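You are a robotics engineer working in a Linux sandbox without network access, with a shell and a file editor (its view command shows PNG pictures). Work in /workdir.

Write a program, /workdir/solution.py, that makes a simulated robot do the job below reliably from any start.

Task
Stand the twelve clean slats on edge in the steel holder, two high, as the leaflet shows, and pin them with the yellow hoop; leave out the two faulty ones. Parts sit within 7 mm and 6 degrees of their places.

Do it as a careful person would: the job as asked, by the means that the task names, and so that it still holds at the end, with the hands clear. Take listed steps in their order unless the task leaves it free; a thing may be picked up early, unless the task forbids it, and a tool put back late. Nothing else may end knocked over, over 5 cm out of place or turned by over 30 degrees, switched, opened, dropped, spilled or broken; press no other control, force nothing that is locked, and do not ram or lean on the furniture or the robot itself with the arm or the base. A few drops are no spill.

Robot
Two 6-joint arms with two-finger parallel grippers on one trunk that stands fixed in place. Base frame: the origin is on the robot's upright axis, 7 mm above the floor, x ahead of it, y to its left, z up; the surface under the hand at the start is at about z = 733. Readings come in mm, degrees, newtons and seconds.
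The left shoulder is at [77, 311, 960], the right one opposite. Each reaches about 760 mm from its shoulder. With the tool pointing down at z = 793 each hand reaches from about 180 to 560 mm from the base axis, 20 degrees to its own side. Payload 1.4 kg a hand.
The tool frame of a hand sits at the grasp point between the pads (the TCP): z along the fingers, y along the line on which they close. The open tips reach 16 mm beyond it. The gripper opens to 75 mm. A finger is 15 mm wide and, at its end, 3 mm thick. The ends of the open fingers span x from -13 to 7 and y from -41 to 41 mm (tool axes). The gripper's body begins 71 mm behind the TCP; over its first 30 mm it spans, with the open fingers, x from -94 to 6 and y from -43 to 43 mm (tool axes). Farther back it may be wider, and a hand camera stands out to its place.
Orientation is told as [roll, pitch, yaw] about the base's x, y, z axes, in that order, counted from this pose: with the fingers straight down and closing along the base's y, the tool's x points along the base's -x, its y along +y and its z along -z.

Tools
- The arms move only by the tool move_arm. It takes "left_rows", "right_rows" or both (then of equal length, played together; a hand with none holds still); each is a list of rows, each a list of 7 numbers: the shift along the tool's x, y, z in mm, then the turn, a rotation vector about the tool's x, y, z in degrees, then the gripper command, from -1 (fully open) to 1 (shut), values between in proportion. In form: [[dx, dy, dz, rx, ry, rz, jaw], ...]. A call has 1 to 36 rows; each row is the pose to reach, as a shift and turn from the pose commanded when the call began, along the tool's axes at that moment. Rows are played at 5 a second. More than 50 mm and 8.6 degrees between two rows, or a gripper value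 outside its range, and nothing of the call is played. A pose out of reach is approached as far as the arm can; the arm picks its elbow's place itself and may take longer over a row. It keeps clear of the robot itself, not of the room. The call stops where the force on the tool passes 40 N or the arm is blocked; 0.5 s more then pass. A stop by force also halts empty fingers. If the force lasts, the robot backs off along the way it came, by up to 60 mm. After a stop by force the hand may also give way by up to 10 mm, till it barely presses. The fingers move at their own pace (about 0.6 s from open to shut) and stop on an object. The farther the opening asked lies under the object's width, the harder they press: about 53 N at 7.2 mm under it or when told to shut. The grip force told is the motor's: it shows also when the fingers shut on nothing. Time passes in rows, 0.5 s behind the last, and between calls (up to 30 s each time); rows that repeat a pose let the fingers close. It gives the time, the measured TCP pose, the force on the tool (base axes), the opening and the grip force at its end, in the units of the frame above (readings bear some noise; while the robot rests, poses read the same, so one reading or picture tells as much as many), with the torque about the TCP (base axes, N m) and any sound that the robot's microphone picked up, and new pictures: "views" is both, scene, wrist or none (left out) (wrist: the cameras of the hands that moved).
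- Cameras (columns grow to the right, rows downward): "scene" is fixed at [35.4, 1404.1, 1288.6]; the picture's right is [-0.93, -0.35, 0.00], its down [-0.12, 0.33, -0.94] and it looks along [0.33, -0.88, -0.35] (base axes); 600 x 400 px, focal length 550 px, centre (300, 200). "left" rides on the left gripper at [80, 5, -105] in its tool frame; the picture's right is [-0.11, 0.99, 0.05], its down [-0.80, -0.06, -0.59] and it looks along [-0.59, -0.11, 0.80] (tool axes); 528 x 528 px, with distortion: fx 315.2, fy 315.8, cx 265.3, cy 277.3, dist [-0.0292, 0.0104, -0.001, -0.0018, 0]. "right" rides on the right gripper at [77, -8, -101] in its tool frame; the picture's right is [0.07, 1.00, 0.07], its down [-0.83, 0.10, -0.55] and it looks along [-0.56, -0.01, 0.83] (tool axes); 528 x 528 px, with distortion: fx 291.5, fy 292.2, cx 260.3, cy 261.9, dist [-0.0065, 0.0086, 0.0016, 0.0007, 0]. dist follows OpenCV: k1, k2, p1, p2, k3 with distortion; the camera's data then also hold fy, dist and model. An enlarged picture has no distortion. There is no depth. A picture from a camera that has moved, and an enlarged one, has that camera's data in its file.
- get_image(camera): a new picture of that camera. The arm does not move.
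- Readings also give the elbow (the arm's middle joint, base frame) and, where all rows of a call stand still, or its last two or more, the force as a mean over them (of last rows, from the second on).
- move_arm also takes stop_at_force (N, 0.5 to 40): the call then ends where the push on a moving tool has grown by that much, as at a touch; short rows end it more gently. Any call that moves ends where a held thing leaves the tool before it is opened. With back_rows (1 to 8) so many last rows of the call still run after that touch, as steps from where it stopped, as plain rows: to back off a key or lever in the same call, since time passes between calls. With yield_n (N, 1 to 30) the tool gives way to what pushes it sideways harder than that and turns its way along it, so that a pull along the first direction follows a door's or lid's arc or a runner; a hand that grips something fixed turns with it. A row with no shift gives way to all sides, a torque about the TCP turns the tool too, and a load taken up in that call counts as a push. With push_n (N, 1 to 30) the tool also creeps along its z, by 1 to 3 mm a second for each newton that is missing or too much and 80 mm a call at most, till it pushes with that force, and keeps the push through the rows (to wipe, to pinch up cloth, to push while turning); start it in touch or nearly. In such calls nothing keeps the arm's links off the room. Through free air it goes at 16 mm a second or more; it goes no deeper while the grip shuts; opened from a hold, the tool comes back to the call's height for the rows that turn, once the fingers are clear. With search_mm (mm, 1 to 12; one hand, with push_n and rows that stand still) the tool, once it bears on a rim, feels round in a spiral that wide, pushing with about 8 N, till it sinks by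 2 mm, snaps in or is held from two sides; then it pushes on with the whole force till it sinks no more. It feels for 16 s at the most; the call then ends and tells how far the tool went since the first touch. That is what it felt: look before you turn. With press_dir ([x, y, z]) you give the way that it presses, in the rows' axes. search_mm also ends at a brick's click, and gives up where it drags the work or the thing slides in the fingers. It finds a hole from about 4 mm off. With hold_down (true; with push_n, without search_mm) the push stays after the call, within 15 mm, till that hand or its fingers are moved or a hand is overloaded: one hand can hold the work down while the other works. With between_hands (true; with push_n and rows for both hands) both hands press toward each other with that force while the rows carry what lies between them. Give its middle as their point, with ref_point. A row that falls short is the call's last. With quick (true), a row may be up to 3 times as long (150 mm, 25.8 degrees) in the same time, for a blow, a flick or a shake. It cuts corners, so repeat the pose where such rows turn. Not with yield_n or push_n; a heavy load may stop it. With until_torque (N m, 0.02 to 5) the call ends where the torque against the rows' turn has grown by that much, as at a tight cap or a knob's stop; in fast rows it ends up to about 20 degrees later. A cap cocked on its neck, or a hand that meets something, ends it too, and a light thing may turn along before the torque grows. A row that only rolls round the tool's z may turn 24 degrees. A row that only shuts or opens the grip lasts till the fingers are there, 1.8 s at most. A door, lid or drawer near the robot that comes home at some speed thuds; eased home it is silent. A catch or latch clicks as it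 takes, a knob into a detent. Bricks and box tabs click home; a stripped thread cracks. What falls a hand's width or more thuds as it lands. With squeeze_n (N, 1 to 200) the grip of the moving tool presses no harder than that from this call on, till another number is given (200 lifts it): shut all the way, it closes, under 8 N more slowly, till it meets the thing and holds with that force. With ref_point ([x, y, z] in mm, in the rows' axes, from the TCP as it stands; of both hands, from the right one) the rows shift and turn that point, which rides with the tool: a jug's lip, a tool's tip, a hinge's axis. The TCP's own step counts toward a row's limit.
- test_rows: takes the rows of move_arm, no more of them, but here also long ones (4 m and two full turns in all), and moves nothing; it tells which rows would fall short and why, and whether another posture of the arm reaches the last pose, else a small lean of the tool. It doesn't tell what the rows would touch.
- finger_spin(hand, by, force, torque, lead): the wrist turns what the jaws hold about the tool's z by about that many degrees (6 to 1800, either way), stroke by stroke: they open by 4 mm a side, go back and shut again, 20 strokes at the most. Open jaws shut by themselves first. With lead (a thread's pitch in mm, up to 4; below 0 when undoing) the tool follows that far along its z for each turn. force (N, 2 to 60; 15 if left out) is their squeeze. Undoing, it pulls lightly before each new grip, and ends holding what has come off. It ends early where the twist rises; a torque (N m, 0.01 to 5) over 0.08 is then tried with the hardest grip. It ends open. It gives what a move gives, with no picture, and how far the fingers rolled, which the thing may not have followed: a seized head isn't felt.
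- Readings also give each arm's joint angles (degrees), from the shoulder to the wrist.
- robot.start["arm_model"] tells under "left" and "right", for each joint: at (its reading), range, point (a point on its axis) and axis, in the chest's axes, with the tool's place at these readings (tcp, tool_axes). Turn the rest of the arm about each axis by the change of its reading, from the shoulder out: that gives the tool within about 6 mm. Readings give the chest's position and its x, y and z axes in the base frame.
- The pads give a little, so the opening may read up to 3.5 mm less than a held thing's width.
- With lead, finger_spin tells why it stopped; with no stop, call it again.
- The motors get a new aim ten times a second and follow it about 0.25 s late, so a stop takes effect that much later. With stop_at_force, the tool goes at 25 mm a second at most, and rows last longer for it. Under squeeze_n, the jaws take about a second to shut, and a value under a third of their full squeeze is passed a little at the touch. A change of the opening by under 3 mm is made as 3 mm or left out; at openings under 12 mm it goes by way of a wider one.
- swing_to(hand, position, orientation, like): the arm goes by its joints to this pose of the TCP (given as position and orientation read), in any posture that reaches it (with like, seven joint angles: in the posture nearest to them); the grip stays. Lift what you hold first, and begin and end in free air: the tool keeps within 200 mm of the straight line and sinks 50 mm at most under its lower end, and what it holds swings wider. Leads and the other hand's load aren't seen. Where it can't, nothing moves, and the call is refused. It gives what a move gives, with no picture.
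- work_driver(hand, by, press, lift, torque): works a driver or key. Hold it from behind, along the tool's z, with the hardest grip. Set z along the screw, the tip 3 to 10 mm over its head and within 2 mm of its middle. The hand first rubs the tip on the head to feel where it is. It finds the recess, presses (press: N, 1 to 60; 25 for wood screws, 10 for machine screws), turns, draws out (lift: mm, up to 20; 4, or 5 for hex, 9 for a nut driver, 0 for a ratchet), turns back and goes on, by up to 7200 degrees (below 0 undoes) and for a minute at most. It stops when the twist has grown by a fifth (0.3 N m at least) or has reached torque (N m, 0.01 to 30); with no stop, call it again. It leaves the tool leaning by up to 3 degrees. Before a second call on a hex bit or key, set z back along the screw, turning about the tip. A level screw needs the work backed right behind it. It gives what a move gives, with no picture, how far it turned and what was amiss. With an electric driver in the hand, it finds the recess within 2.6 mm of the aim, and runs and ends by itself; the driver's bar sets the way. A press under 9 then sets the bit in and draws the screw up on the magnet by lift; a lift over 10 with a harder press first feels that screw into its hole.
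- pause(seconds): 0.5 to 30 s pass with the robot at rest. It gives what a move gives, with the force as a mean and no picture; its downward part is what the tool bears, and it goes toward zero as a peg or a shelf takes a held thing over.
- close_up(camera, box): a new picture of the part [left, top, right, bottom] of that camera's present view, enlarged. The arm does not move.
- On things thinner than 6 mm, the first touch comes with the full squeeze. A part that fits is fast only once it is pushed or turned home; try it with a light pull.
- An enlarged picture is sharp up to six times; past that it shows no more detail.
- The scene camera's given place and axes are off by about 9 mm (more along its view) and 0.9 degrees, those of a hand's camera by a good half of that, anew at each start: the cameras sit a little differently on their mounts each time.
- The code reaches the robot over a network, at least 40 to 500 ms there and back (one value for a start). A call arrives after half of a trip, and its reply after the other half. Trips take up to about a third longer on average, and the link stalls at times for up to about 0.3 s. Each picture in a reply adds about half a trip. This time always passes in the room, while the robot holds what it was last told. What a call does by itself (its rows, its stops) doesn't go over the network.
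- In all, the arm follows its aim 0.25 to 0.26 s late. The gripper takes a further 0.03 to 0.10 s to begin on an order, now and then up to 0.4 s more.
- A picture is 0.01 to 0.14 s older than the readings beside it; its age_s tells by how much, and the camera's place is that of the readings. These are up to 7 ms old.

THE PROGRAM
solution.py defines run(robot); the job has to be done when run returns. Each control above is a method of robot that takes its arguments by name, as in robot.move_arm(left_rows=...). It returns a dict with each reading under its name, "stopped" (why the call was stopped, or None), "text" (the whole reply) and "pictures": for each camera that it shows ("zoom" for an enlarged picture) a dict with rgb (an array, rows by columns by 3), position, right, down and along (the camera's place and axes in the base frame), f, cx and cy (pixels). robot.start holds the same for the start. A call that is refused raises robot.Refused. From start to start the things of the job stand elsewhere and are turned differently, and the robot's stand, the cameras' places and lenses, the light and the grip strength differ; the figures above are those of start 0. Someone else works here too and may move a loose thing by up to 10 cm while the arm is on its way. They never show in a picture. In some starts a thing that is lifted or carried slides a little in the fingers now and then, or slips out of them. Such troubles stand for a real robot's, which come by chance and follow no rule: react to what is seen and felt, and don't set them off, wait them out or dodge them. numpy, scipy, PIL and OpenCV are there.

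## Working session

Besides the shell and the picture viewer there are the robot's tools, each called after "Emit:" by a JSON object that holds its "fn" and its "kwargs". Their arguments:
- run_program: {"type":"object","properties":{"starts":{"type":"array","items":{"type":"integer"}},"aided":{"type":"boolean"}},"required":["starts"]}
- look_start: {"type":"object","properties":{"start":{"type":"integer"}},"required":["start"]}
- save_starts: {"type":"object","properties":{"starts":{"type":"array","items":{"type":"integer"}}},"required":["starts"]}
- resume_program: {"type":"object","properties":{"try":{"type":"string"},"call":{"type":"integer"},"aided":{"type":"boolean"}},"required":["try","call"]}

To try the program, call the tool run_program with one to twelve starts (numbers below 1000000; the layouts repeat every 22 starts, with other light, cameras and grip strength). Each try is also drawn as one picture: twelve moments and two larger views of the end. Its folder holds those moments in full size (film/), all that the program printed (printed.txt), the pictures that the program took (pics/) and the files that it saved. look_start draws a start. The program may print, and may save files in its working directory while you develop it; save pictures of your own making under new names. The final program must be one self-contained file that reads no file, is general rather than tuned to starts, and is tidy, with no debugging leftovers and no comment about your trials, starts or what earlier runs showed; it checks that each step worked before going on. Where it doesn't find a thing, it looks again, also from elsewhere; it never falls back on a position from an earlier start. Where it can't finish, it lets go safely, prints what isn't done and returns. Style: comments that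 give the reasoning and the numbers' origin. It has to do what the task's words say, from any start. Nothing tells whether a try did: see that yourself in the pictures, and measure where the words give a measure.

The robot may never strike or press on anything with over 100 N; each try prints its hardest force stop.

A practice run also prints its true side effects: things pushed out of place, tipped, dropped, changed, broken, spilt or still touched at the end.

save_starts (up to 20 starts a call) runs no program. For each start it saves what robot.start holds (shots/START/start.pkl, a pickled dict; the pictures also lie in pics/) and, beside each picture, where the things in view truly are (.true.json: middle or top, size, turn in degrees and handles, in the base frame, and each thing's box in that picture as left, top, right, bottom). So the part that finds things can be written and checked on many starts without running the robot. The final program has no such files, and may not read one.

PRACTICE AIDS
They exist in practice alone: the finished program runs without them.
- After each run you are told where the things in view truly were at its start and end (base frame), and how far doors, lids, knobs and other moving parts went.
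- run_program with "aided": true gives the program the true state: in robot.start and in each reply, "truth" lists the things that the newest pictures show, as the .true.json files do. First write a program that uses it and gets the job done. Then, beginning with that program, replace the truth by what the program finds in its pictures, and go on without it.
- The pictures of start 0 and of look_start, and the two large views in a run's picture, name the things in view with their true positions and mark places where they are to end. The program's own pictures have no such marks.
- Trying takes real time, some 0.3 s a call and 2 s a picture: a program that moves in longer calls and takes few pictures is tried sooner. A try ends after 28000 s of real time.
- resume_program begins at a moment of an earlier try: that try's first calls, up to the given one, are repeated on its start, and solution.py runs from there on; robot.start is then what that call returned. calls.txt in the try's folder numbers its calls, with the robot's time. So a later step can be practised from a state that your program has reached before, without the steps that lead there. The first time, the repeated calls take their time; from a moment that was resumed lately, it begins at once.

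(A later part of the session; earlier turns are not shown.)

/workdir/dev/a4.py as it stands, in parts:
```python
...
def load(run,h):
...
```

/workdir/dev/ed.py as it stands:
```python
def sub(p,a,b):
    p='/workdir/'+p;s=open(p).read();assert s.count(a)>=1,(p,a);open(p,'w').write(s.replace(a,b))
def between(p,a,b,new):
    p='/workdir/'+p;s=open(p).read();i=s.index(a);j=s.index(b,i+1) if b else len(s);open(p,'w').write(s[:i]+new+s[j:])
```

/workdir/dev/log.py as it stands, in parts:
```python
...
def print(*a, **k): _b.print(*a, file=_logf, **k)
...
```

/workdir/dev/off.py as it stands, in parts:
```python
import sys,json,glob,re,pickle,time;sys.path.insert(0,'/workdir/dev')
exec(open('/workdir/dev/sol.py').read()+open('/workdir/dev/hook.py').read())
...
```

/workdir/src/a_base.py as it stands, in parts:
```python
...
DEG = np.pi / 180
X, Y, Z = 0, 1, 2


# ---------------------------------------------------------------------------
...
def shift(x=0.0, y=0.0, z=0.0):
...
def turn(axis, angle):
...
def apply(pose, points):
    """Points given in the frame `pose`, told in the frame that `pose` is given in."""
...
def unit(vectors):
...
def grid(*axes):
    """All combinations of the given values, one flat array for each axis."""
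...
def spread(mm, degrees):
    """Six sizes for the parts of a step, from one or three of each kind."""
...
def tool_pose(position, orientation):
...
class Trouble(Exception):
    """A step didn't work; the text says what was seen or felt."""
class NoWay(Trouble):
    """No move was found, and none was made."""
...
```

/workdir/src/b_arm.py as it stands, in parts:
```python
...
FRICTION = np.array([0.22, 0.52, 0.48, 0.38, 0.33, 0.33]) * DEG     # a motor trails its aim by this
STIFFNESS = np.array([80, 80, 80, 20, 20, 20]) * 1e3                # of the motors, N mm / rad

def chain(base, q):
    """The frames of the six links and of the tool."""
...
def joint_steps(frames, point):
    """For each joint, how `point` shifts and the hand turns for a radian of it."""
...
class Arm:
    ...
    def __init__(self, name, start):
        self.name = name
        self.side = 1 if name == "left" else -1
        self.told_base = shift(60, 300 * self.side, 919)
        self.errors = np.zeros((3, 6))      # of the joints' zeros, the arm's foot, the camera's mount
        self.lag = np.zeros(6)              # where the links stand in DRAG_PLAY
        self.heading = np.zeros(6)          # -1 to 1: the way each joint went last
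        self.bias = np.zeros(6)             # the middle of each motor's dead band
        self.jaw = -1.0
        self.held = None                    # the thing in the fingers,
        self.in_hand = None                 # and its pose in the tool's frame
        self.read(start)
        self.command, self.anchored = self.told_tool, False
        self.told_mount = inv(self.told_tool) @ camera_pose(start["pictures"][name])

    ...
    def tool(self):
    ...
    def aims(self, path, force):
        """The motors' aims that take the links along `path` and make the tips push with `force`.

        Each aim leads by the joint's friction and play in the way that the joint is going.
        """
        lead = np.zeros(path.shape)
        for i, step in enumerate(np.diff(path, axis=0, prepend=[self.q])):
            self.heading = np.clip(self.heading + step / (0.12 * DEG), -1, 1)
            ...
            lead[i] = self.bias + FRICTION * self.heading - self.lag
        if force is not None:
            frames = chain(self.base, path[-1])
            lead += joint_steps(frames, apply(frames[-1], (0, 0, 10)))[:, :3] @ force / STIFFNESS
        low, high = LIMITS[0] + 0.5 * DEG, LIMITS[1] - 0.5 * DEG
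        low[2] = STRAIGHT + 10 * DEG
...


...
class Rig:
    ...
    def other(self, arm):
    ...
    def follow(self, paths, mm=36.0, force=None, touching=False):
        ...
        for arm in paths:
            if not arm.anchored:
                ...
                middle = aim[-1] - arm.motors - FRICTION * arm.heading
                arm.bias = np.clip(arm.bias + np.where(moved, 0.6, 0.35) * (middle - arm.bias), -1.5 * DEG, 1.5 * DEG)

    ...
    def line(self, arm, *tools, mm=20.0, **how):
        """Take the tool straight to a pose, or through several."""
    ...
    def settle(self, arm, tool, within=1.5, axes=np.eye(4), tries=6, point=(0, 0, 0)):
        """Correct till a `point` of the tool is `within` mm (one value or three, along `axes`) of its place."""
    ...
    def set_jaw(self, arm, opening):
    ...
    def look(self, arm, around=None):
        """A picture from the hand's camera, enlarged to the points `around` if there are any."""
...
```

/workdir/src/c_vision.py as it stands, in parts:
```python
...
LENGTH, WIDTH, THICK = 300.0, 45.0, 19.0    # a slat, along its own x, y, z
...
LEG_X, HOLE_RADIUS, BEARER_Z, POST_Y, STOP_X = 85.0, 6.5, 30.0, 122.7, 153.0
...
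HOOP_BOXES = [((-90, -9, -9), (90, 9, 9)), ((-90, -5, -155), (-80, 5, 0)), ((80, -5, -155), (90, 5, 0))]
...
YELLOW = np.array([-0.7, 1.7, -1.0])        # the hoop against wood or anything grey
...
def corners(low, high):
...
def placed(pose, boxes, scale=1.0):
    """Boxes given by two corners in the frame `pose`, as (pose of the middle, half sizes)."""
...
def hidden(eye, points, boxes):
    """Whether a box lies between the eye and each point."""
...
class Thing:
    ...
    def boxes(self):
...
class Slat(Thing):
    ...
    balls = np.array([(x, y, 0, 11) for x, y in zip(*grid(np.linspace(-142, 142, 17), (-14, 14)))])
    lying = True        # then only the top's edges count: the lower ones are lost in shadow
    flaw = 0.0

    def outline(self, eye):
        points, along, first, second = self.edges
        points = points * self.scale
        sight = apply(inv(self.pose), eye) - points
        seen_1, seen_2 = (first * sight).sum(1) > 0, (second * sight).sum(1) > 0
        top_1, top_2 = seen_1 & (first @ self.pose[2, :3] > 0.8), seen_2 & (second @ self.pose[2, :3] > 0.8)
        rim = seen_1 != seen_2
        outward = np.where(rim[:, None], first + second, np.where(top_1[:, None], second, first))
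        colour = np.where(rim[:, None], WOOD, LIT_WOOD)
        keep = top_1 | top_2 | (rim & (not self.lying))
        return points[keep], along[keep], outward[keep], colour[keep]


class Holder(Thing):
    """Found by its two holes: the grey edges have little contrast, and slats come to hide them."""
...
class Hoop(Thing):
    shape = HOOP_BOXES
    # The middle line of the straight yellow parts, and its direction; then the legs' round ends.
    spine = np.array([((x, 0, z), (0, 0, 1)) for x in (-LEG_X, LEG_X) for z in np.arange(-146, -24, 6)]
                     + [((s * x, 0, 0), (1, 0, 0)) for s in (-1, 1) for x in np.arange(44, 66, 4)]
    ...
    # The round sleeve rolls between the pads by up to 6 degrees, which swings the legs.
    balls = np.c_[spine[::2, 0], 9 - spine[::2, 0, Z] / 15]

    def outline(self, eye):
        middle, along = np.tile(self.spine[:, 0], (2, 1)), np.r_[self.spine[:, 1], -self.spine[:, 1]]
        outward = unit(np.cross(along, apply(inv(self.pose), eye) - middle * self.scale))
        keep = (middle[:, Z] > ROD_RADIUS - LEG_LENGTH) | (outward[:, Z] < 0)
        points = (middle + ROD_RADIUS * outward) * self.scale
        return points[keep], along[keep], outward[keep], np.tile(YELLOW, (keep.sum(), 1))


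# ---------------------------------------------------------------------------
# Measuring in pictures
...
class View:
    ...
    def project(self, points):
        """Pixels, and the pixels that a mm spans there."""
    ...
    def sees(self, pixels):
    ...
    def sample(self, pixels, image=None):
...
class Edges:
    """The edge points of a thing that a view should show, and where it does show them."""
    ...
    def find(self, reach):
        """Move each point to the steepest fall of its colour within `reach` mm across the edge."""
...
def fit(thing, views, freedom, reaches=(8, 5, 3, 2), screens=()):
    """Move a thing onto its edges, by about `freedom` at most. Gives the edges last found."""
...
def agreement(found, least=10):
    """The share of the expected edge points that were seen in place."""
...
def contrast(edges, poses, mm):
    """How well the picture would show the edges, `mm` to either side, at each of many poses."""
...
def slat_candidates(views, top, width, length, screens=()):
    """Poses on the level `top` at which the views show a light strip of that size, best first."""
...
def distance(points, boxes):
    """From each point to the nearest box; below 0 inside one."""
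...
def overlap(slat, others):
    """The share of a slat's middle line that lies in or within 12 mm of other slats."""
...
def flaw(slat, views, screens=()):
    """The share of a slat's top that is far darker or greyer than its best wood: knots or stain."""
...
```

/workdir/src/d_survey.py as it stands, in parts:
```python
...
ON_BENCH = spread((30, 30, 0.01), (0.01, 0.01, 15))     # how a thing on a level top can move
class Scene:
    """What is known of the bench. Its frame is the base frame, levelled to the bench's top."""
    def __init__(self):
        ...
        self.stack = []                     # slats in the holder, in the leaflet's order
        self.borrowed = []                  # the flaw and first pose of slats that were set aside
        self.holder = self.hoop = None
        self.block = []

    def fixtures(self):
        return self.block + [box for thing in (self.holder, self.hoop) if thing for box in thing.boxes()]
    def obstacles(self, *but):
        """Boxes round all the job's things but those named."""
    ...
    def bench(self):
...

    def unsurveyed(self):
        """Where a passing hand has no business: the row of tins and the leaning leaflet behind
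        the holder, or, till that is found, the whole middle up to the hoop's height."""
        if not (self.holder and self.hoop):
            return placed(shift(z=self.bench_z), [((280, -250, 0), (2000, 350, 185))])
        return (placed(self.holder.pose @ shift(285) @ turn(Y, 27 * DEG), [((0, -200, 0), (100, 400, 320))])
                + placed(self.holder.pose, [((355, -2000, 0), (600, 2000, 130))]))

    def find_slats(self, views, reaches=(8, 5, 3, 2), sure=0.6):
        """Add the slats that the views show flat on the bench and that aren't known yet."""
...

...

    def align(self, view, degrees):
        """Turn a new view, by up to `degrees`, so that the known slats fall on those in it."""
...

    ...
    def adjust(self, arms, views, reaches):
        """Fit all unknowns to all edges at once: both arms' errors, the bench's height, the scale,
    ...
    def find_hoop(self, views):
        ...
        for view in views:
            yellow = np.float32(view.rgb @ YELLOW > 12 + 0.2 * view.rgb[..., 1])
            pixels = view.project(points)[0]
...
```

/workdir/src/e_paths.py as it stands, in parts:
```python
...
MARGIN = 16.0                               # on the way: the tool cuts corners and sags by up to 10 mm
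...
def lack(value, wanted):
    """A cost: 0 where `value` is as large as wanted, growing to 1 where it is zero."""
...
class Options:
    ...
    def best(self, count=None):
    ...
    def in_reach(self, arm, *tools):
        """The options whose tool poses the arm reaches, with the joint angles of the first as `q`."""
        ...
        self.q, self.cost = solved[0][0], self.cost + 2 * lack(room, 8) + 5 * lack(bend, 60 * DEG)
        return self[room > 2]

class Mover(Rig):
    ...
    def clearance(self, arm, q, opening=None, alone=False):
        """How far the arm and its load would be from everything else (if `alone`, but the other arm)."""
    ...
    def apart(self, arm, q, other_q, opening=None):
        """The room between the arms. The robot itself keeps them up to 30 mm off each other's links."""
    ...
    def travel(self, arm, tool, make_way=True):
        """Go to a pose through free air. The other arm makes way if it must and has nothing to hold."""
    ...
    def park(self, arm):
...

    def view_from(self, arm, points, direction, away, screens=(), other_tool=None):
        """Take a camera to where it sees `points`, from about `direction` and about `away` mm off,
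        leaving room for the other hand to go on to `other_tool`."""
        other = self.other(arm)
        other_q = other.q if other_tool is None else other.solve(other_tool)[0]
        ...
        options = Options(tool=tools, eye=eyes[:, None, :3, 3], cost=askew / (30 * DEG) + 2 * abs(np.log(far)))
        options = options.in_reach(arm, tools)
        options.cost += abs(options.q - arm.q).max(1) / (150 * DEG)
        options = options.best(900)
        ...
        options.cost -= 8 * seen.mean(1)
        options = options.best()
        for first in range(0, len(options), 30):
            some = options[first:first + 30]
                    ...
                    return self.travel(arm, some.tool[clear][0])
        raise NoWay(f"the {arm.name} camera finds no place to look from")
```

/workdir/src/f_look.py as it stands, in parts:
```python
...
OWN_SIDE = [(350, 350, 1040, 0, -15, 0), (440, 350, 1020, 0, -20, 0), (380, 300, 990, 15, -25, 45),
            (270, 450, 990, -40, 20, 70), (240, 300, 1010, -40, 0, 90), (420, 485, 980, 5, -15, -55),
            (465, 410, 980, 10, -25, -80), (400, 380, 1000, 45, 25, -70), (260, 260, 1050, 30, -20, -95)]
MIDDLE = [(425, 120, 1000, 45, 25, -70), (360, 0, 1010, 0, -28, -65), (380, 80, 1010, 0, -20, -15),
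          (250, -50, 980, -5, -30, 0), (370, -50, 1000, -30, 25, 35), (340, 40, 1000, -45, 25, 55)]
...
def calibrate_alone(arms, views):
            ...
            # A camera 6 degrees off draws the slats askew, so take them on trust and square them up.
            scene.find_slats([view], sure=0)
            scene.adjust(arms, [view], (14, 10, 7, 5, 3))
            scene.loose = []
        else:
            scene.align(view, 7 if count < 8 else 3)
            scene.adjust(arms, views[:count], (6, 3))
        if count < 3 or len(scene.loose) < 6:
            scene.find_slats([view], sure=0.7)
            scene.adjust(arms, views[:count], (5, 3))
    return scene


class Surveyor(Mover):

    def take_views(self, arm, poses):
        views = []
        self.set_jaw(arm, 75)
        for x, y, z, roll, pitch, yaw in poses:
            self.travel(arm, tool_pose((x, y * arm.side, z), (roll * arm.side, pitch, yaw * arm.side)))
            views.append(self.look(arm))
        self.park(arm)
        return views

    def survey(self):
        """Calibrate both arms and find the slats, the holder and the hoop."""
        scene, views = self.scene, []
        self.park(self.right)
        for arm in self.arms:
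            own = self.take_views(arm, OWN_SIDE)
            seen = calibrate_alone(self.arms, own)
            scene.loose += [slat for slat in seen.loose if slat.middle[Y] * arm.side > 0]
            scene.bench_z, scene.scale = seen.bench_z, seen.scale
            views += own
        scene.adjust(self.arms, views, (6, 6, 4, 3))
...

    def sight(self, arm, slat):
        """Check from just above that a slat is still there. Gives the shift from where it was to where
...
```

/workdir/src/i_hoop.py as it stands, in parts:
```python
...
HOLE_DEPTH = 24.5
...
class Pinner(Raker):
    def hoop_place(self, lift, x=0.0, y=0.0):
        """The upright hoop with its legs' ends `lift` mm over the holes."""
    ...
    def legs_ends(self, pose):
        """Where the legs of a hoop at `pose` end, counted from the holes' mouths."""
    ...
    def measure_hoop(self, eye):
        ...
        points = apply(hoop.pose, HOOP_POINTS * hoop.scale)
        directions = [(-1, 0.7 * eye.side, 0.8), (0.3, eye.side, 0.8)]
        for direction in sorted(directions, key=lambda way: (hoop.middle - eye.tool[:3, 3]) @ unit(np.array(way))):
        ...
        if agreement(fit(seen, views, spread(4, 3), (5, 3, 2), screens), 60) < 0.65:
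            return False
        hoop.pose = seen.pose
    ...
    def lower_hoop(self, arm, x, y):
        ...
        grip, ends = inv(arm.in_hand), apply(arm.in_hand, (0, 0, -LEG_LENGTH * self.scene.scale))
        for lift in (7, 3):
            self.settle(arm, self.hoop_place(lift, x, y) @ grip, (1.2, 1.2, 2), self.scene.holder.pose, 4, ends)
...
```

Emit:
{"fn": "run_program", "kwargs": {"starts": [62,63]}}

```text
start 62: the program ran to its end; ended at 231 s after 114 calls; force stops 0; side effects: row hoop is still touched; picture: runs/021_start62/film.png
truly, at the start (base frame, mm): clean slat middle [526.0, 198.0, 754.0], turned -6.0 degrees; clean slat middle [551.0, 267.0, 754.0], turned -4.0 degrees; clean slat middle [533.0, 436.0, 754.0], turned -13.0 degrees; clean slat middle [555.0, 511.0, 754.0], turned -10.0 degrees; clean slat middle [585.0, 622.0, 754.0], turned -5.0 degrees; clean slat middle [464.0, -162.0, 754.0], turned 179.0 degrees; clean slat middle [493.0, -240.0, 754.0], turned 3.0 degrees; clean slat middle [466.0, -313.0, 754.0], turned -1.0 degrees; clean slat middle [440.0, -456.0, 754.0], turned -1.0 degrees; clean slat middle [426.0, -578.0, 754.0], turned 5.0 degrees; clean slat middle [758.0, 329.0, 754.0], turned -83.0 degrees; clean slat middle [715.0, -315.0, 754.0], turned -103.0 degrees; yellow keeper hoop middle [507.0, 126.0, 831.0], turned -94.0 degrees; knot-ridden slat middle [486.0, -385.0, 754.0], turned -5.0 degrees; blue-grey slat middle [518.0, 351.0, 754.0], turned -3.0 degrees
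truly, at the end (base frame, mm): clean slat middle [526.0, 198.0, 754.0], turned -6.0 degrees; clean slat middle [551.0, 267.0, 754.0], turned -4.0 degrees; clean slat middle [533.0, 436.0, 754.0], turned -13.0 degrees; clean slat middle [555.0, 511.0, 754.0], turned -10.0 degrees; clean slat middle [585.0, 622.0, 754.0], turned -5.0 degrees; clean slat middle [464.0, -162.0, 754.0], turned 179.0 degrees; clean slat middle [493.0, -240.0, 754.0], turned 3.0 degrees; clean slat middle [466.0, -313.0, 754.0], turned -1.0 degrees; clean slat middle [440.0, -456.0, 754.0], turned -1.0 degrees; clean slat middle [426.0, -578.0, 754.0], turned 5.0 degrees; clean slat middle [758.0, 329.0, 754.0], turned -83.0 degrees; clean slat middle [715.0, -315.0, 754.0], turned -103.0 degrees; yellow keeper hoop middle [494.0, -68.0, 874.0], turned -93.0 degrees; knot-ridden slat middle [486.0, -385.0, 754.0], turned -5.0 degrees; slat row leaflet middle [900.0, -26.0, 878.0], turned -93.0 degrees
real 138 cpu 20

start 63: the program ran to its end; ended at 206 s after 113 calls; force stops 0; side effects: row hoop is still touched; picture: runs/021_start63/film.png
truly, at the start (base frame, mm): clean slat middle [436.0, 248.0, 757.0], turned -7.0 degrees; clean slat middle [462.0, 319.0, 757.0], turned -5.0 degrees; clean slat middle [419.0, 473.0, 757.0], turned 3.0 degrees; clean slat middle [415.0, 540.0, 757.0], turned 1.0 degrees; clean slat middle [581.0, 682.0, 757.0], turned 5.0 degrees; clean slat middle [462.0, -85.0, 757.0], turned 8.0 degrees; clean slat middle [472.0, -169.0, 757.0], turned 8.0 degrees; clean slat middle [447.0, -261.0, 757.0], turned 1.0 degrees; clean slat middle [519.0, -405.0, 757.0], turned 8.0 degrees; clean slat middle [534.0, -520.0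, 757.0], turned 7.0 degrees; clean slat middle [653.0, 392.0, 757.0], turned -81.0 degrees; clean slat middle [756.0, -304.0, 757.0], turned -103.0 degrees; yellow keeper hoop middle [438.0, 180.0, 832.0], turned -89.0 degrees; knot-ridden slat middle [458.0, -332.0, 757.0], turned 0.0 degrees; blue-grey slat middle [431.0, 405.0, 757.0], turned 2.0 degrees
truly, at the end (base frame, mm): clean slat middle [436.0, 248.0, 757.0], turned -7.0 degrees; clean slat middle [462.0, 319.0, 757.0], turned -5.0 degrees; clean slat middle [419.0, 473.0, 757.0], turned 3.0 degrees; clean slat middle [415.0, 540.0, 757.0], turned 1.0 degrees; clean slat middle [581.0, 682.0, 757.0], turned 5.0 degrees; clean slat middle [462.0, -85.0, 757.0], turned 8.0 degrees; clean slat middle [472.0, -169.0, 757.0], turned 8.0 degrees; clean slat middle [447.0, -261.0, 757.0], turned 1.0 degrees; clean slat middle [519.0, -405.0, 757.0], turned 8.0 degrees; clean slat middle [534.0, -520.0, 757.0], turned 7.0 degrees; clean slat middle [653.0, 392.0, 757.0], turned -81.0 degrees; clean slat middle [756.0, -304.0, 757.0], turned -103.0 degrees; yellow keeper hoop middle [444.0, -12.0, 881.0], turned -88.0 degrees; knot-ridden slat middle [458.0, -332.0, 757.0], turned 0.0 degrees; slat row leaflet middle [835.0, 102.0, 885.0], turned -86.0 degrees
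real 131 cpu 19
```

```bash
cd /workdir && python3 - <<'EOF'
import pickle,numpy as np
np.set_printoptions(precision=2,suppress=True,linewidth=200,formatter={'float':lambda x:f'{x:5.2f}'})
D=pickle.load(open('runs/021_start62/D.pkl','rb'));R=180/np.pi
for d in [d for d in D if d['held']][2:28]:
    print('want',d['want'][:5]*R,'went',(d['m1']-d['m0'])[:5]*R,'e',(d['aim']-d['m1'])[:5]*R)
EOF
```

```text
want [ 3.61  6.09 15.11 -26.18 -3.00] went [ 3.99  6.47 15.68 -24.72 -2.59] e [ 0.28 -0.12 -0.61 -3.03 -1.23]
want [ 1.47 -2.86 -1.71  2.39 -1.71] went [ 1.42 -1.51 -1.37  3.60 -1.49] e [ 0.36 -2.45 -1.73 -2.30 -1.25]
want [ 0.05 -1.42 -0.38 -1.17 -0.24] went [ 0.18 -1.08 -0.42 -0.14 -0.51] e [ 0.21 -2.21 -1.54 -2.96 -0.88]
want [-0.13 -0.34  0.04 -1.08  0.27] went [-0.27 -0.01 -0.05 -0.15  0.24] e [-0.05 -2.35 -1.26 -2.82 -0.20]
want [-0.12 -0.05  1.31 -2.40  0.14] went [-0.15 -0.01  0.57 -1.07  0.39] e [-0.23 -2.06  0.19 -3.21 -0.53]
want [-0.04 -0.04  0.74 -1.33 -0.24] went [-0.12  0.01  0.20  0.07 -0.47] e [-0.12 -2.06  0.44 -3.28 -0.97]
want [ 0.08 -0.04  0.54 -1.40  0.12] went [ 0.26  0.07  0.58 -0.23 -0.03] e [-0.05 -2.13  0.05 -3.05 -0.45]
want [-0.03  0.07  0.61 -2.00  0.25] went [-0.19 -0.04  0.57 -0.53  0.26] e [ 0.00 -1.55  0.10 -3.34 -0.28]
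want [ 0.09  0.18  0.04 -1.46 -0.01] went [ 0.20  0.04  0.37 -0.29  0.03] e [ 0.20 -0.77 -0.24 -3.06 -0.38]
want [ 0.08  0.24 -0.01 -1.59 -0.07] went [ 0.04  0.01  0.33 -0.53 -0.14] e [ 0.36 -0.64 -0.52 -2.94 -0.53]
want [ 0.06  0.33 -0.05 -1.47 -0.00] went [ 0.00  0.04 -0.02  0.06  0.07] e [ 0.41 -0.50 -0.63 -3.41 -0.61]
want [ 0.06  0.39  0.26 -1.94 -0.07] went [ 0.01  0.39 -0.04 -0.68 -0.04] e [ 0.42 -0.69 -0.00 -3.14 -0.77]
want [ 0.04  0.10  0.65 -1.67 -0.02] went [ 0.07 -0.04  0.51 -0.13 -0.04] e [ 0.36 -0.55 -0.08 -3.43 -0.81]
want [ 0.01 -0.71 -2.94  2.40 -0.02] went [ 0.11 -0.48 -2.34  3.61  0.02] e [ 0.28 -1.99 -1.75 -2.29 -0.92]
want [-0.10 -0.31 -0.64 -1.17 -0.05] went [-0.21 -0.45 -0.04 -0.26  0.00] e [ 0.08 -1.73 -2.09 -2.83 -1.06]
want [-0.08  0.14 -0.60 -0.95 -0.05] went [-0.06  0.03 -0.26 -0.14  0.00] e [-0.17 -0.97 -2.04 -2.69 -1.07]
want [-0.16  0.48  0.84 -2.27 -0.04] went [-0.16  0.02  0.53 -1.24 -0.12] e [-0.18 -0.23 -0.59 -2.91 -0.96]
want [ 0.00  0.45  0.35 -1.04  0.09] went [ 0.00 -0.03  0.44 -0.04  0.06] e [-0.18 -0.04 -0.82 -2.87 -0.65]
want [-0.00  0.48 -0.09 -0.99  0.13] went [ 0.01  0.31 -0.05 -0.01  0.03] e [-0.19 -0.18 -1.21 -2.86 -0.29]
want [-0.02  0.35  0.58 -1.81  0.10] went [ 0.03  0.44  0.26 -0.63  0.12] e [-0.24 -0.34 -0.45 -3.06 -0.29]
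want [-0.06 -0.09  0.36 -1.18 -0.02] went [ 0.00 -0.02  0.16 -0.07 -0.13] e [-0.26 -0.86 -0.39 -2.98 -0.26]
want [-0.06 -0.05  0.52 -1.52  0.07] went [-0.03  0.00  0.37 -0.57  0.21] e [-0.26 -1.06 -0.37 -2.82 -0.35]
want [-0.04  0.04  0.46 -1.36 -0.09] went [-0.05  0.03  0.71 -0.46  0.12] e [-0.22 -0.77 -0.68 -2.77 -0.85]
want [ 0.01  0.19  0.07 -1.30 -0.31] went [ 0.01  0.19 -0.01 -0.00 -0.10] e [-0.18 -0.35 -0.50 -3.18 -1.27]
want [ 0.02  0.10  0.38 -1.71 -0.20] went [ 0.04  0.18  0.10 -0.32 -0.34] e [-0.14 -0.43 -0.27 -3.27 -0.99]
want [ 0.06 -0.94 -2.80  2.55  0.11] went [ 0.05 -0.50 -2.27  3.65  0.01] e [ 0.08 -1.94 -1.98 -2.18 -0.55]
```

```bash
cd /workdir && cat > /tmp/e.py <<'EOF'
import sys;sys.path.insert(0,'/workdir/dev')
from ed import *
sub('src/b_arm.py','''        if force is not None:
            frames = chain(self.base, path[-1])
            lead += joint_steps(frames, apply(frames[-1], (0, 0, 10)))[:, :3] @ force / STIFFNESS
''','''            frames = chain(self.base, path[i])
            if self.held:
                lever = joint_steps(frames, apply(frames[-1], self.in_hand[:3, 3]))[:, Z]
                lead[i] += lever * self.held.weight * self.held.scale ** 3 / STIFFNESS
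            if force is not None:
                lead[i] += joint_steps(frames, apply(frames[-1], (0, 0, 10)))[:, :3] @ force / STIFFNESS
''')
sub('src/b_arm.py','''        Each aim leads by the joint's friction and play in the way that the joint is going.
''','''        Each aim leads by the joint's friction and play in the way that the joint is going, and by its load.
''')
sub('src/b_arm.py','''                arm.bias = np.clip(arm.bias + np.where(moved, 0.6, 0.35) * (middle - arm.bias), -1.5 * DEG, 1.5 * DEG)''',
'''                arm.bias = np.clip(arm.bias + np.where(moved, 0.6, 0.35) * (middle - arm.bias), -MOST_BIAS, MOST_BIAS)''')
sub('src/b_arm.py','''STIFFNESS = np''','''MOST_BIAS = np.array([1.5, 1.5, 1.5, 3, 3, 3]) * DEG                # and rests off it by no more than this
STIFFNESS = np''')
sub('src/c_vision.py','''    lying = True   ''','''    weight = 1.3        # N, of pine
    lying = True   ''')
sub('src/c_vision.py','''    shape = HOOP_BOXES
''','''    shape = HOOP_BOXES
    weight = 3.0        # N, of steel
''')
between('src/i_hoop.py','        for lift in (7, 3)','        return False','''        for lift in (11, 9, 7, 5, 3.5):     # in small steps, so that no joint has to turn back
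            self.line(arm, self.hoop_place(lift, x, y) @ grip)
        self.settle(arm, self.hoop_place(2.5, x, y) @ grip, (1.2, 1.2, 3), self.scene.holder.pose, 4, ends)
        for lift, stir in ((-1, 0), (-5, 0), (-8, 4), (-11, 7)):
            ring = [self.hoop_place(lift, x + stir * np.cos(a), y + stir * np.sin(a)) for a in np.arange(0, 6.3, 0.9)]
            self.line(arm, *np.array(ring + [self.hoop_place(lift, x, y)]) @ grip, mm=3, touching=True)
            if self.legs_ends(arm.tool @ arm.in_hand)[Z] < -5:
                self.line(arm, self.hoop_place(-HOLE_DEPTH - 6) @ grip, mm=4, touching=True)
                return self.legs_ends(arm.tool @ arm.in_hand)[Z] < -14
''')
sub('src/i_hoop.py','[(-1, 0.7 * eye.side, 0.8), (0.3, eye.side, 0.8)]','[(-1, 0.6 * eye.side, 0.8), (0.1, eye.side, 0.8)]')
EOF
python3 /tmp/e.py; python3 - <<'EOF'
import sys;sys.path.insert(0,'/workdir/dev')
from off import *
for s in (62,63):
    D=pickle.load(open(f'/workdir/runs/021_start{s}/D.pkl','rb'))
    for nm in ('left','right'):
      for j in range(6):
        d=[x for x in D if x['arm']==nm and x['free'] and (x['m1']-x['m0'])[j]*x['h'][j]>.3*DEG]
        A=np.array([[1,x['h'][j],x['held']*joint_steps(chain(np.eye(4),x['m1']),chain(np.eye(4),x['m1'])[-1][:3,3])[j,2]/STIFFNESS[j]/DEG] for x in d]);b=np.array([(x['aim']-x['m1'])[j]/DEG for x in d])
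        c=np.linalg.lstsq(A,b,rcond=None)[0];print(s,nm,j,'bias %.2f F %.2f W %.1f'%tuple(c),'res %.2f'%(A@c-b).std(),end=' | ' if j%2==0 else '\n')
EOF
python3 dev/mont.py 4 480 runs/020_start36/ov0174h_* runs/020_start43/ov01[67]*h_*
```

```text
62 left 0 bias -0.06 F 0.26 W 0.0 res 0.19 | 62 left 1 bias 0.11 F 0.69 W 3.4 res 0.30
62 left 2 bias -0.04 F 0.67 W 3.4 res 0.35 | 62 left 3 bias -0.15 F 0.42 W 5.2 res 0.26
62 left 4 bias 0.03 F 0.41 W 6.9 res 0.24 | 62 left 5 bias -0.06 F 0.32 W 5.1 res 0.21
62 right 0 bias -0.01 F 0.26 W 0.0 res 0.22 | 62 right 1 bias 0.01 F 0.52 W 0.0 res 0.35
62 right 2 bias 0.02 F 0.48 W 0.0 res 0.40 | 62 right 3 bias -0.04 F 0.41 W 0.0 res 0.36
62 right 4 bias 0.04 F 0.45 W 0.0 res 0.22 | 62 right 5 bias 0.07 F 0.39 W 0.0 res 0.31
63 left 0 bias -0.07 F 0.26 W 0.0 res 0.22 | 63 left 1 bias 0.05 F 0.64 W 3.4 res 0.22
63 left 2 bias -0.11 F 0.47 W 2.8 res 0.23 | 63 left 3 bias 0.03 F 0.39 W 4.9 res 0.23
63 left 4 bias 0.06 F 0.51 W 7.0 res 0.24 | 63 left 5 bias -0.06 F 0.26 W 5.1 res 0.24
63 right 0 bias -0.02 F 0.22 W 0.0 res 0.25 | 63 right 1 bias -0.04 F 0.58 W 0.0 res 0.27
63 right 2 bias 0.00 F 0.52 W 0.0 res 0.24 | 63 right 3 bias 0.07 F 0.39 W 0.0 res 0.22
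63 right 4 bias 0.04 F 0.54 W 0.0 res 0.24 | 63 right 5 bias -0.11 F 0.40 W 0.0 res 0.22
```

View /workdir/m.png

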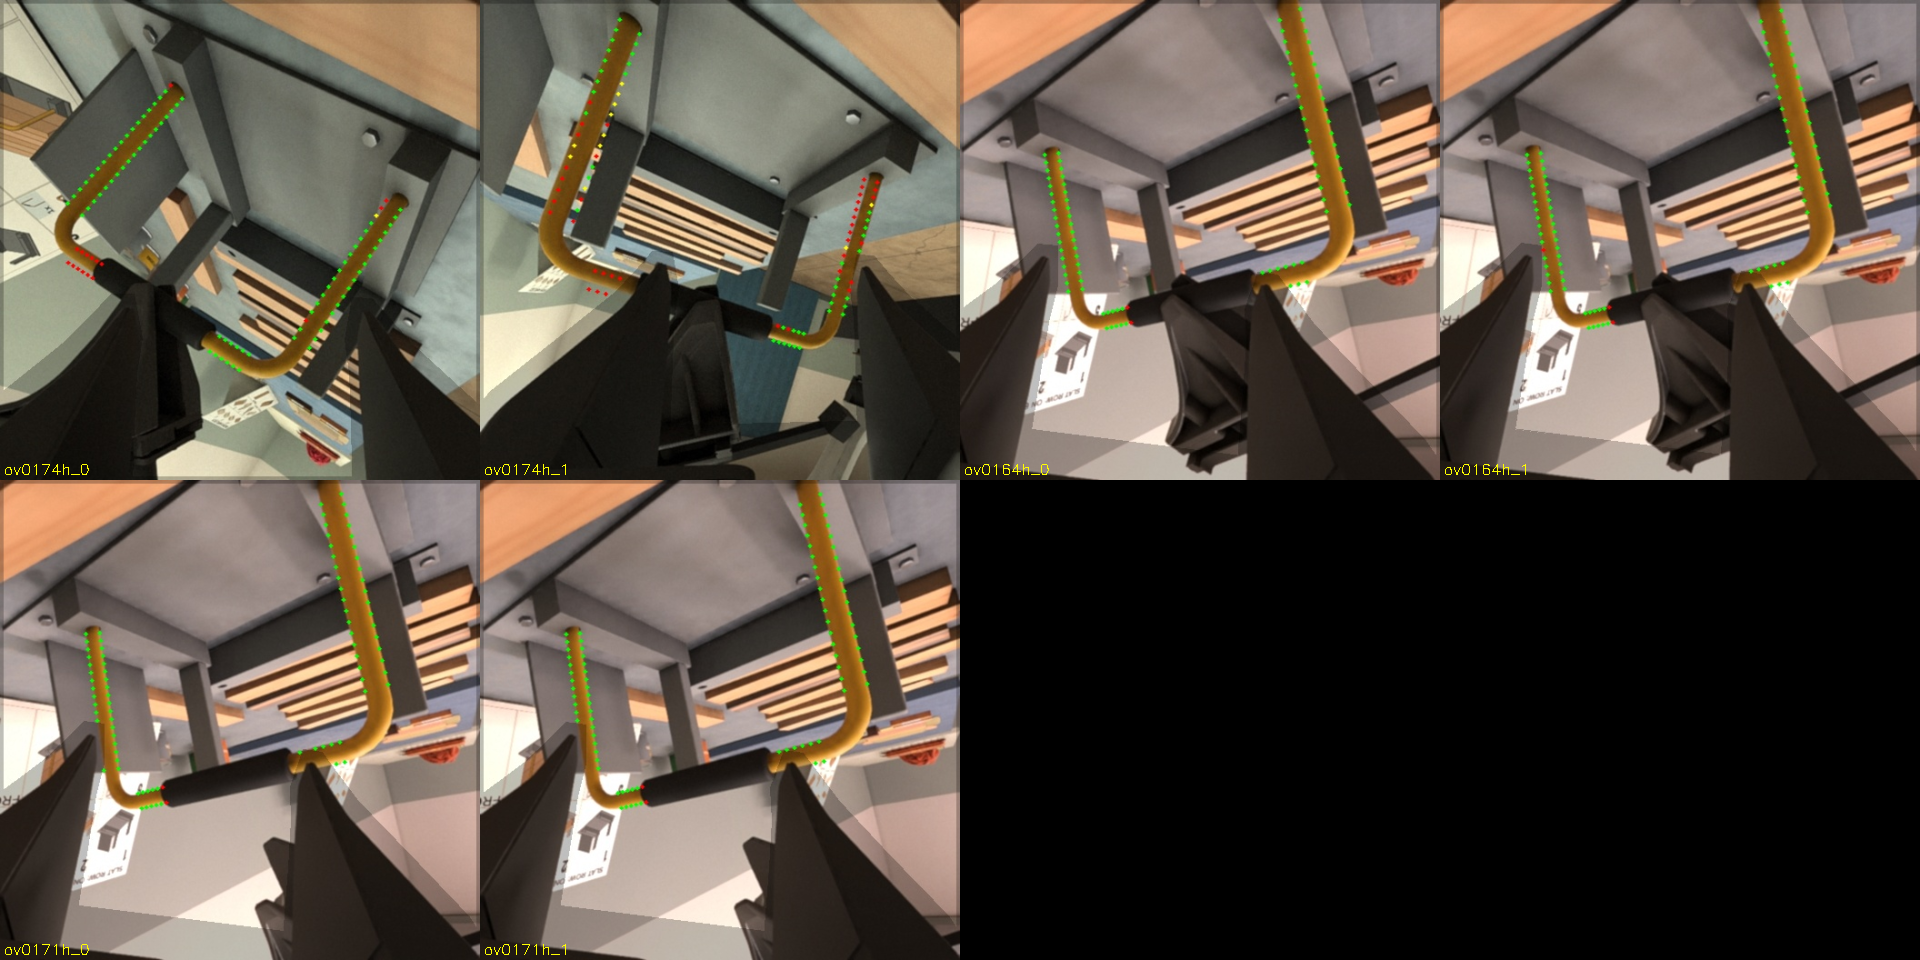

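```bash
cd /workdir && python3 dev/mont.py 3 600 runs/019_start37/ov0245i_0.jpg runs/019_start37/ov0361i_0.jpg runs/019_start37/ov0407i_0.jpg; grep -A3 '^ 151' runs/020_start37/log.txt | cut -c1-100
```

```text
 151   229   hoop right True [ 0.3  1.5 -0.1  0.6 -0.5  0.1] [(74, 95), (94, 96)] ends [ -0.6   2.9 
STOP 154 stopped in row 1 (left hand): the held thing left the tool; the commanded pose is now the m
   > 154 stopped in row 1 (left hand): the held thing left the tool; the commanded pose is now the m
Traceback (most recent call last):
```

View /workdir/m.png

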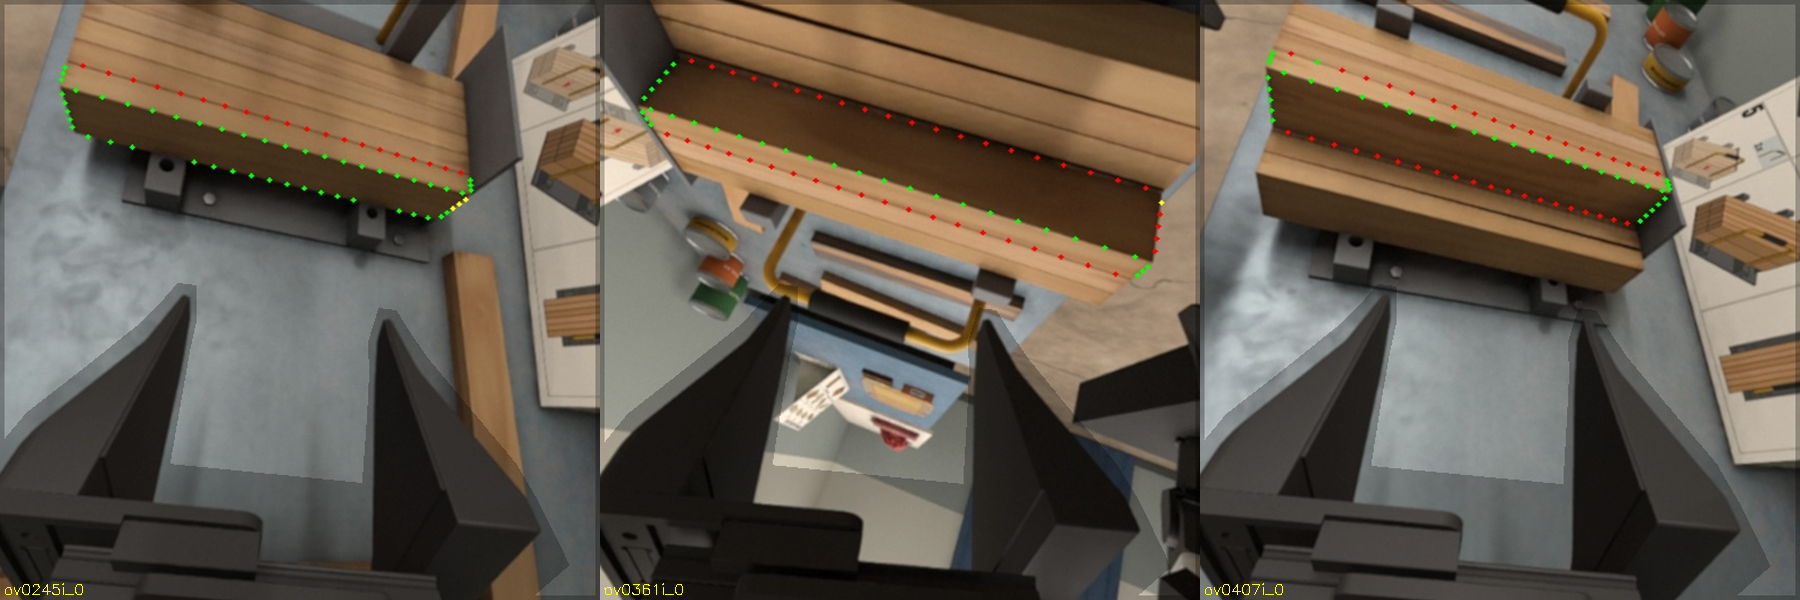

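```bash
cd /workdir && grep -B3 -A1 ' lay ' runs/019_start39/log.txt | cut -c1-120; cat > /tmp/e.py <<'EOF'
import sys;sys.path.insert(0,'/workdir/dev')
from ed import *
sub('src/b_arm.py','[80, 80, 80, 20, 20, 20]','[80, 80, 80, 12, 12, 12]')
sub('src/b_arm.py','''        self.jaw = -1.0
''','''        self.whim = 0.0                     # how much chance goes into its choices: some, after a mishap
        self.jaw = -1.0
''')
sub('src/a_base.py','''X, Y, Z = 0, 1, 2
''','''X, Y, Z = 0, 1, 2
CHANCE = np.random.default_rng(0)
''')
sub('src/e_paths.py','''        return self[room > 2]''','''        self.cost += arm.whim * CHANCE.random(len(self))
        return self[room > 2]''')
# views
between('src/e_paths.py','    def view_from','        other = self.other(arm)','''    def view_from(self, arm, points, direction, away, screens=(), other_tool=None, unlike=()):
        """Take a camera to where it sees `points`, from about `direction` and about `away` mm off, from
        another side than the views `unlike`, and leaving room for the other hand to go on to `other_tool`."""
''')
sub('src/e_paths.py','''        options = options.in_reach(arm, tools)
        options.cost += abs''','''        for view in unlike:
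            options.cost += 10 * lack(norm(eyes[:, :3, Z] + unit(view.eye - points.mean(0)), axis=1), 0.9)
        options = options.in_reach(arm, tools)
        options.cost += abs''')
between('src/e_paths.py','        options = options.best()\n        for first','        raise NoWay(f"the {arm.name} camera','''        options, tries = options.best(), 0
        for first in range(0, len(options), 30):
            some = options[first:first + 30]
            clear = np.minimum(self.clearance(arm, some.q, 75), self.apart(arm, some.q, other_q, 75)) > 2 * MARGIN
            if clear.any() and tries < 5:
                tries += 1
                with suppress(NoWay):
                    return self.travel(arm, some.tool[clear][0])
''')
# scene
sub('src/d_survey.py','''        self.borrowed = []                  # the flaw and first pose of slats that were set aside
''','''        self.astray = []                    # slats that have left their place and haven't been seen since
        self.borrowed = {}                  # the first poses of slats that were set aside
''')
between('src/d_survey.py','    def unsurveyed','        return (placed(self.holder.pose @ shift(285)','''    def unsurveyed(self):
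        """Where a passing hand has no business: the row of tins and the leaning leaflet behind
        the holder, or, till that and the hoop are found, the whole middle up to the hoop's height."""
        if not (self.holder and self.hoop):
            return placed(shift(z=self.bench_z), [((280, -250, 0), (2000, 350, 185))])
''')
between('src/d_survey.py','    def find_slats','    def align','''    def find_slats(self, views, level=0.0, sure=0.6):
        """The slats that the views show lying flat, `level` over the bench, and that aren't known yet; surest first."""
        k, tried, found = self.scale, [], {}
        screens = self.obstacles(*self.loose)
        for top in slat_candidates(views, self.bench_z + (level + THICK) * k, WIDTH * k, LENGTH * k, screens):
            slat = Slat(top @ shift(z=-THICK / 2 * k), k)
            if overlap(slat, [*self.loose, *found]) > 0.15 or overlap(slat, tried) > 0.8:
                continue
            tried.append(Slat(slat.pose, k))
            share = agreement(fit(slat, views, ON_BENCH, screens=screens), 25) if sure else 1
            if share > sure and overlap(slat, [*self.loose, *found]) <= 0.15:
                found[slat] = share
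        return sorted(found, key=found.get, reverse=True)

    def missing(self):
        return 14 - len(self.loose) - len(self.stack)

    def faulty(self):
        """Knots cover 15 % of a faulty slat's top and stain 40 %; a clean one shows under 1 %."""
        return [slat for slat in sorted(self.loose + self.astray, key=lambda slat: -slat.flaw)[:2] if slat.flaw > 0.05]

    def lose(self, thing):
        """Note that a thing isn't where it was."""
        if thing is self.hoop:
            self.hoop = None
        elif thing not in self.astray:
            self.loose, self.stack = ([slat for slat in slats if slat is not thing] for slats in (self.loose, self.stack))
            self.astray.append(thing)

    def admit(self, seen, views):
        """Note a slat that has turned up. If any are astray, it's the one that it looks most like."""
        seen.flaw = flaw(seen, views, self.obstacles(*self.loose))
        slat = min(self.astray, key=lambda slat: abs(slat.flaw - seen.flaw), default=seen)
        self.astray = [other for other in self.astray if other is not slat]
        slat.pose, slat.lying = seen.pose, seen.lying
        self.loose.append(slat)

    def update_slats(self, views):
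        """Note the slats that the views show to be gone, and those that have turned up on the bench."""
        for slat in self.loose:
            found = [Edges(view, slat, self.obstacles(slat)).find(3) for view in views]
            if sum(len(edges.found) for edges in found) > 60 and agreement(found) < 0.55:
                self.lose(slat)
        for slat in self.find_slats(views)[:self.missing()] if self.missing() else []:
            self.admit(slat, views)

    def stray_lumps(self, views, coloured, alike):
        """Lumps of points that look `coloured` from every side, and not only before the things `alike`."""
        axes = np.arange(-290, 331, 6), np.arange(-650, 801, 6), np.arange(4, 190, 6)
        points = apply(self.holder.pose, np.stack(grid(*axes), -1))
        masks, fresh = [np.float32(coloured(view.rgb)) for view in views], 0
        for view, mask in zip(views, masks):
            unexplained = mask * view.clear
            for pose, half in (box for thing in alike for box in thing.boxes()):
                pixels, zoom = view.project(apply(pose, corners(-half - 3, half + 3)))
                if zoom.max() < 20:
                    cv2.fillConvexPoly(unexplained, cv2.convexHull(pixels.astype(np.int32)), 0)
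            fresh = fresh + view.sample(view.project(points)[0].reshape(len(axes[0]), -1, 2), unexplained).ravel()
        index = np.nonzero(fresh > 1.5)[0]
        index = index[distance(points[index], self.obstacles()) > 3]
        votes, voters = 0, 0
        for view, mask in zip(views, masks):
            pixels = np.clip(view.project(points[index])[0], 0, np.subtract(view.size, 1))
            seen = view.sees(pixels) & ~hidden(view.eye, points[index], self.obstacles())
            votes = votes + seen * cv2.dilate(mask, np.ones((3, 3)))[tuple(pixels.round().astype(int).T[::-1])]
            voters = voters + seen
        solid = np.zeros(len(points), bool)
        solid[index] = votes > 0.8 * voters + 0.5
        labels = ndimage.label(ndimage.binary_dilation(solid.reshape(*map(len, axes)), iterations=7))[0].ravel() * solid
        sizes = np.bincount(labels[solid], minlength=1)
        return [points[labels == label] for label in np.argsort(-sizes)[:3] if sizes[label] > 40]

    def find_fallen(self, kind, views):
        """Find a slat or the hoop that has fallen and may lie any way: a lump of its colour gives
        its middle and one axis; the turn about that is tried out against its edges."""
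        alike = [thing for thing in (*self.loose, *self.stack, self.hoop) if thing and kind is Slat]
        for lump in self.stray_lumps(views, kind.coloured, alike):
            axes = np.linalg.svd(lump - lump.mean(0), full_matrices=False)[2].T
            frame = shift(*axes @ np.percentile(lump @ axes, (2, 98), axis=0).mean(0))
            frame[:3, :3] = axes * np.linalg.det(axes)
            near = [view for view in views if view.sees(view.project(lump)[0]).mean() > 0.6]
            screens, trials = self.obstacles(), {}
            for pose in frame @ kind.turns(self.scale):
                thing, poses = kind(pose, self.scale), shift(*grid(*[np.arange(-16, 17, 4)] * 3)) @ pose
                thing.lying = False
                score = sum(contrast(Edges(view, thing, screens), poses, 3) for view in near) + np.zeros(len(poses))
                thing.pose, trials[thing] = poses[np.argmax(score)], score.max()
            shares = {thing: agreement(fit(thing, near, spread(10, 8), (12, 8, 5, 3, 2), screens), 100)
                      for thing in sorted(trials, key=trials.get)[-4:]}
            if max(shares.values()) > 0.5:
                return max(shares, key=shares.get)
        return None

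''')
sub('src/c_vision.py','''    flaw = 0.0

''','''    flaw = 0.0

    @staticmethod
    def coloured(rgb):
        return rgb[..., 0] > 1.25 * rgb[..., 2] + 8

    @staticmethod
    def turns(scale):
        """The ways it can lie in a frame at its middle, with x along its longest extent and z its shortest."""
        return turn(X, np.arange(0, 180, 10) * DEG)

    @property
    def on_edge(self):
        return abs(self.pose[Z, Y]) > abs(self.pose[Z, Z])

''')
sub('src/c_vision.py','''9 - spine[::2, 0, Z] / 15]

''','''9 - spine[::2, 0, Z] / 15]

    @staticmethod
    def coloured(rgb):
        return rgb @ YELLOW > 12 + 0.2 * rgb[..., 1]

    @staticmethod
    def turns(scale):
        return turn(Z, np.arange(0, 360, 6) * DEG) @ turn(X, 90 * DEG) @ shift(z=75 * scale)

''')
sub('src/d_survey.py','np.float32(view.rgb @ YELLOW > 12 + 0.2 * view.rgb[..., 1])','np.float32(Hoop.coloured(view.rgb))')
sub('src/f_look.py','scene.find_slats([view], sure=0)\n','scene.loose += scene.find_slats([view], sure=0)\n')
sub('src/f_look.py','scene.find_slats([view], sure=0.7)','scene.loose += scene.find_slats([view], sure=0.7)')
between('src/f_look.py','    def take_views','    def survey','''    def take_views(self, arm, poses):
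        views = []
        self.set_jaw(arm, 75)
        for x, y, z, roll, pitch, yaw in poses + arm.whim * CHANCE.uniform(-1, 1, np.shape(poses)) * [15, 25, 0, 4, 4, 8]:
            with suppress(NoWay, Crowded):
                self.travel(arm, tool_pose((x, y * arm.side, z), (roll * arm.side, pitch, yaw * arm.side)))
                views.append(self.look(arm))
        self.park(arm)
        return views

''')
sub('src/f_look.py','''        scene, views = self.scene, []
        self.park(self.right)
        for arm in self.arms:
''','''        scene, views = Scene(), []
        self.scene = scene
        self.park(self.right)
        for arm in self.arms:
            arm.errors = np.zeros((3, 6))
''')
between('src/f_look.py','        scene.loose = []\n        scene.find_slats(views)','    def sight','''        scene.loose = []
        scene.loose = scene.find_slats(views)[:14]
        if not (scene.holder and scene.hoop and len(scene.loose) >= 12):
            raise Trouble(f"the survey shows {len(scene.loose)} slats, {'the' if scene.holder else 'no'} holder "
                          f"and {'the' if scene.hoop else 'no'} hoop")
        scene.adjust(self.arms, views, (3, 2, 2))
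        for slat in scene.loose:
            slat.flaw = flaw(slat, views, scene.fixtures())
        scene.surveyed = True
        if scene.missing():
            self.look_again(self.left)

    def look_again(self, first):
        """Bring the things' places up to date, looking from more places while any is missing."""
        scene, views, second = self.scene, [], self.other(first)
        for arm, poses in ((first, OWN_SIDE), (second, OWN_SIDE), (first, MIDDLE), (second, MIDDLE)):
            self.park(self.other(arm))
            views += self.take_views(arm, poses)
            scene.update_slats(views)
            if scene.hoop and not scene.missing():
                return
        scene.hoop = scene.hoop or scene.find_fallen(Hoop, views)
        for level in (BEARER_Z, BEARER_Z + WIDTH):          # tipped over in the holder
            for slat in scene.find_slats(views, level)[:scene.missing()]:
                scene.admit(slat, views)
        while scene.missing() and (slat := scene.find_fallen(Slat, views)):
            if slat.pose[Z, Y if slat.on_edge else Z] < 0:
                slat.pose = slat.pose @ turn(X, np.pi)
            scene.admit(slat, views)

''')
sub('src/d_survey.py','''        self.block = []
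''','''        self.block = []
        self.surveyed = False
''')
EOF
python3 /tmp/e.py
```

```text
(no output)
```

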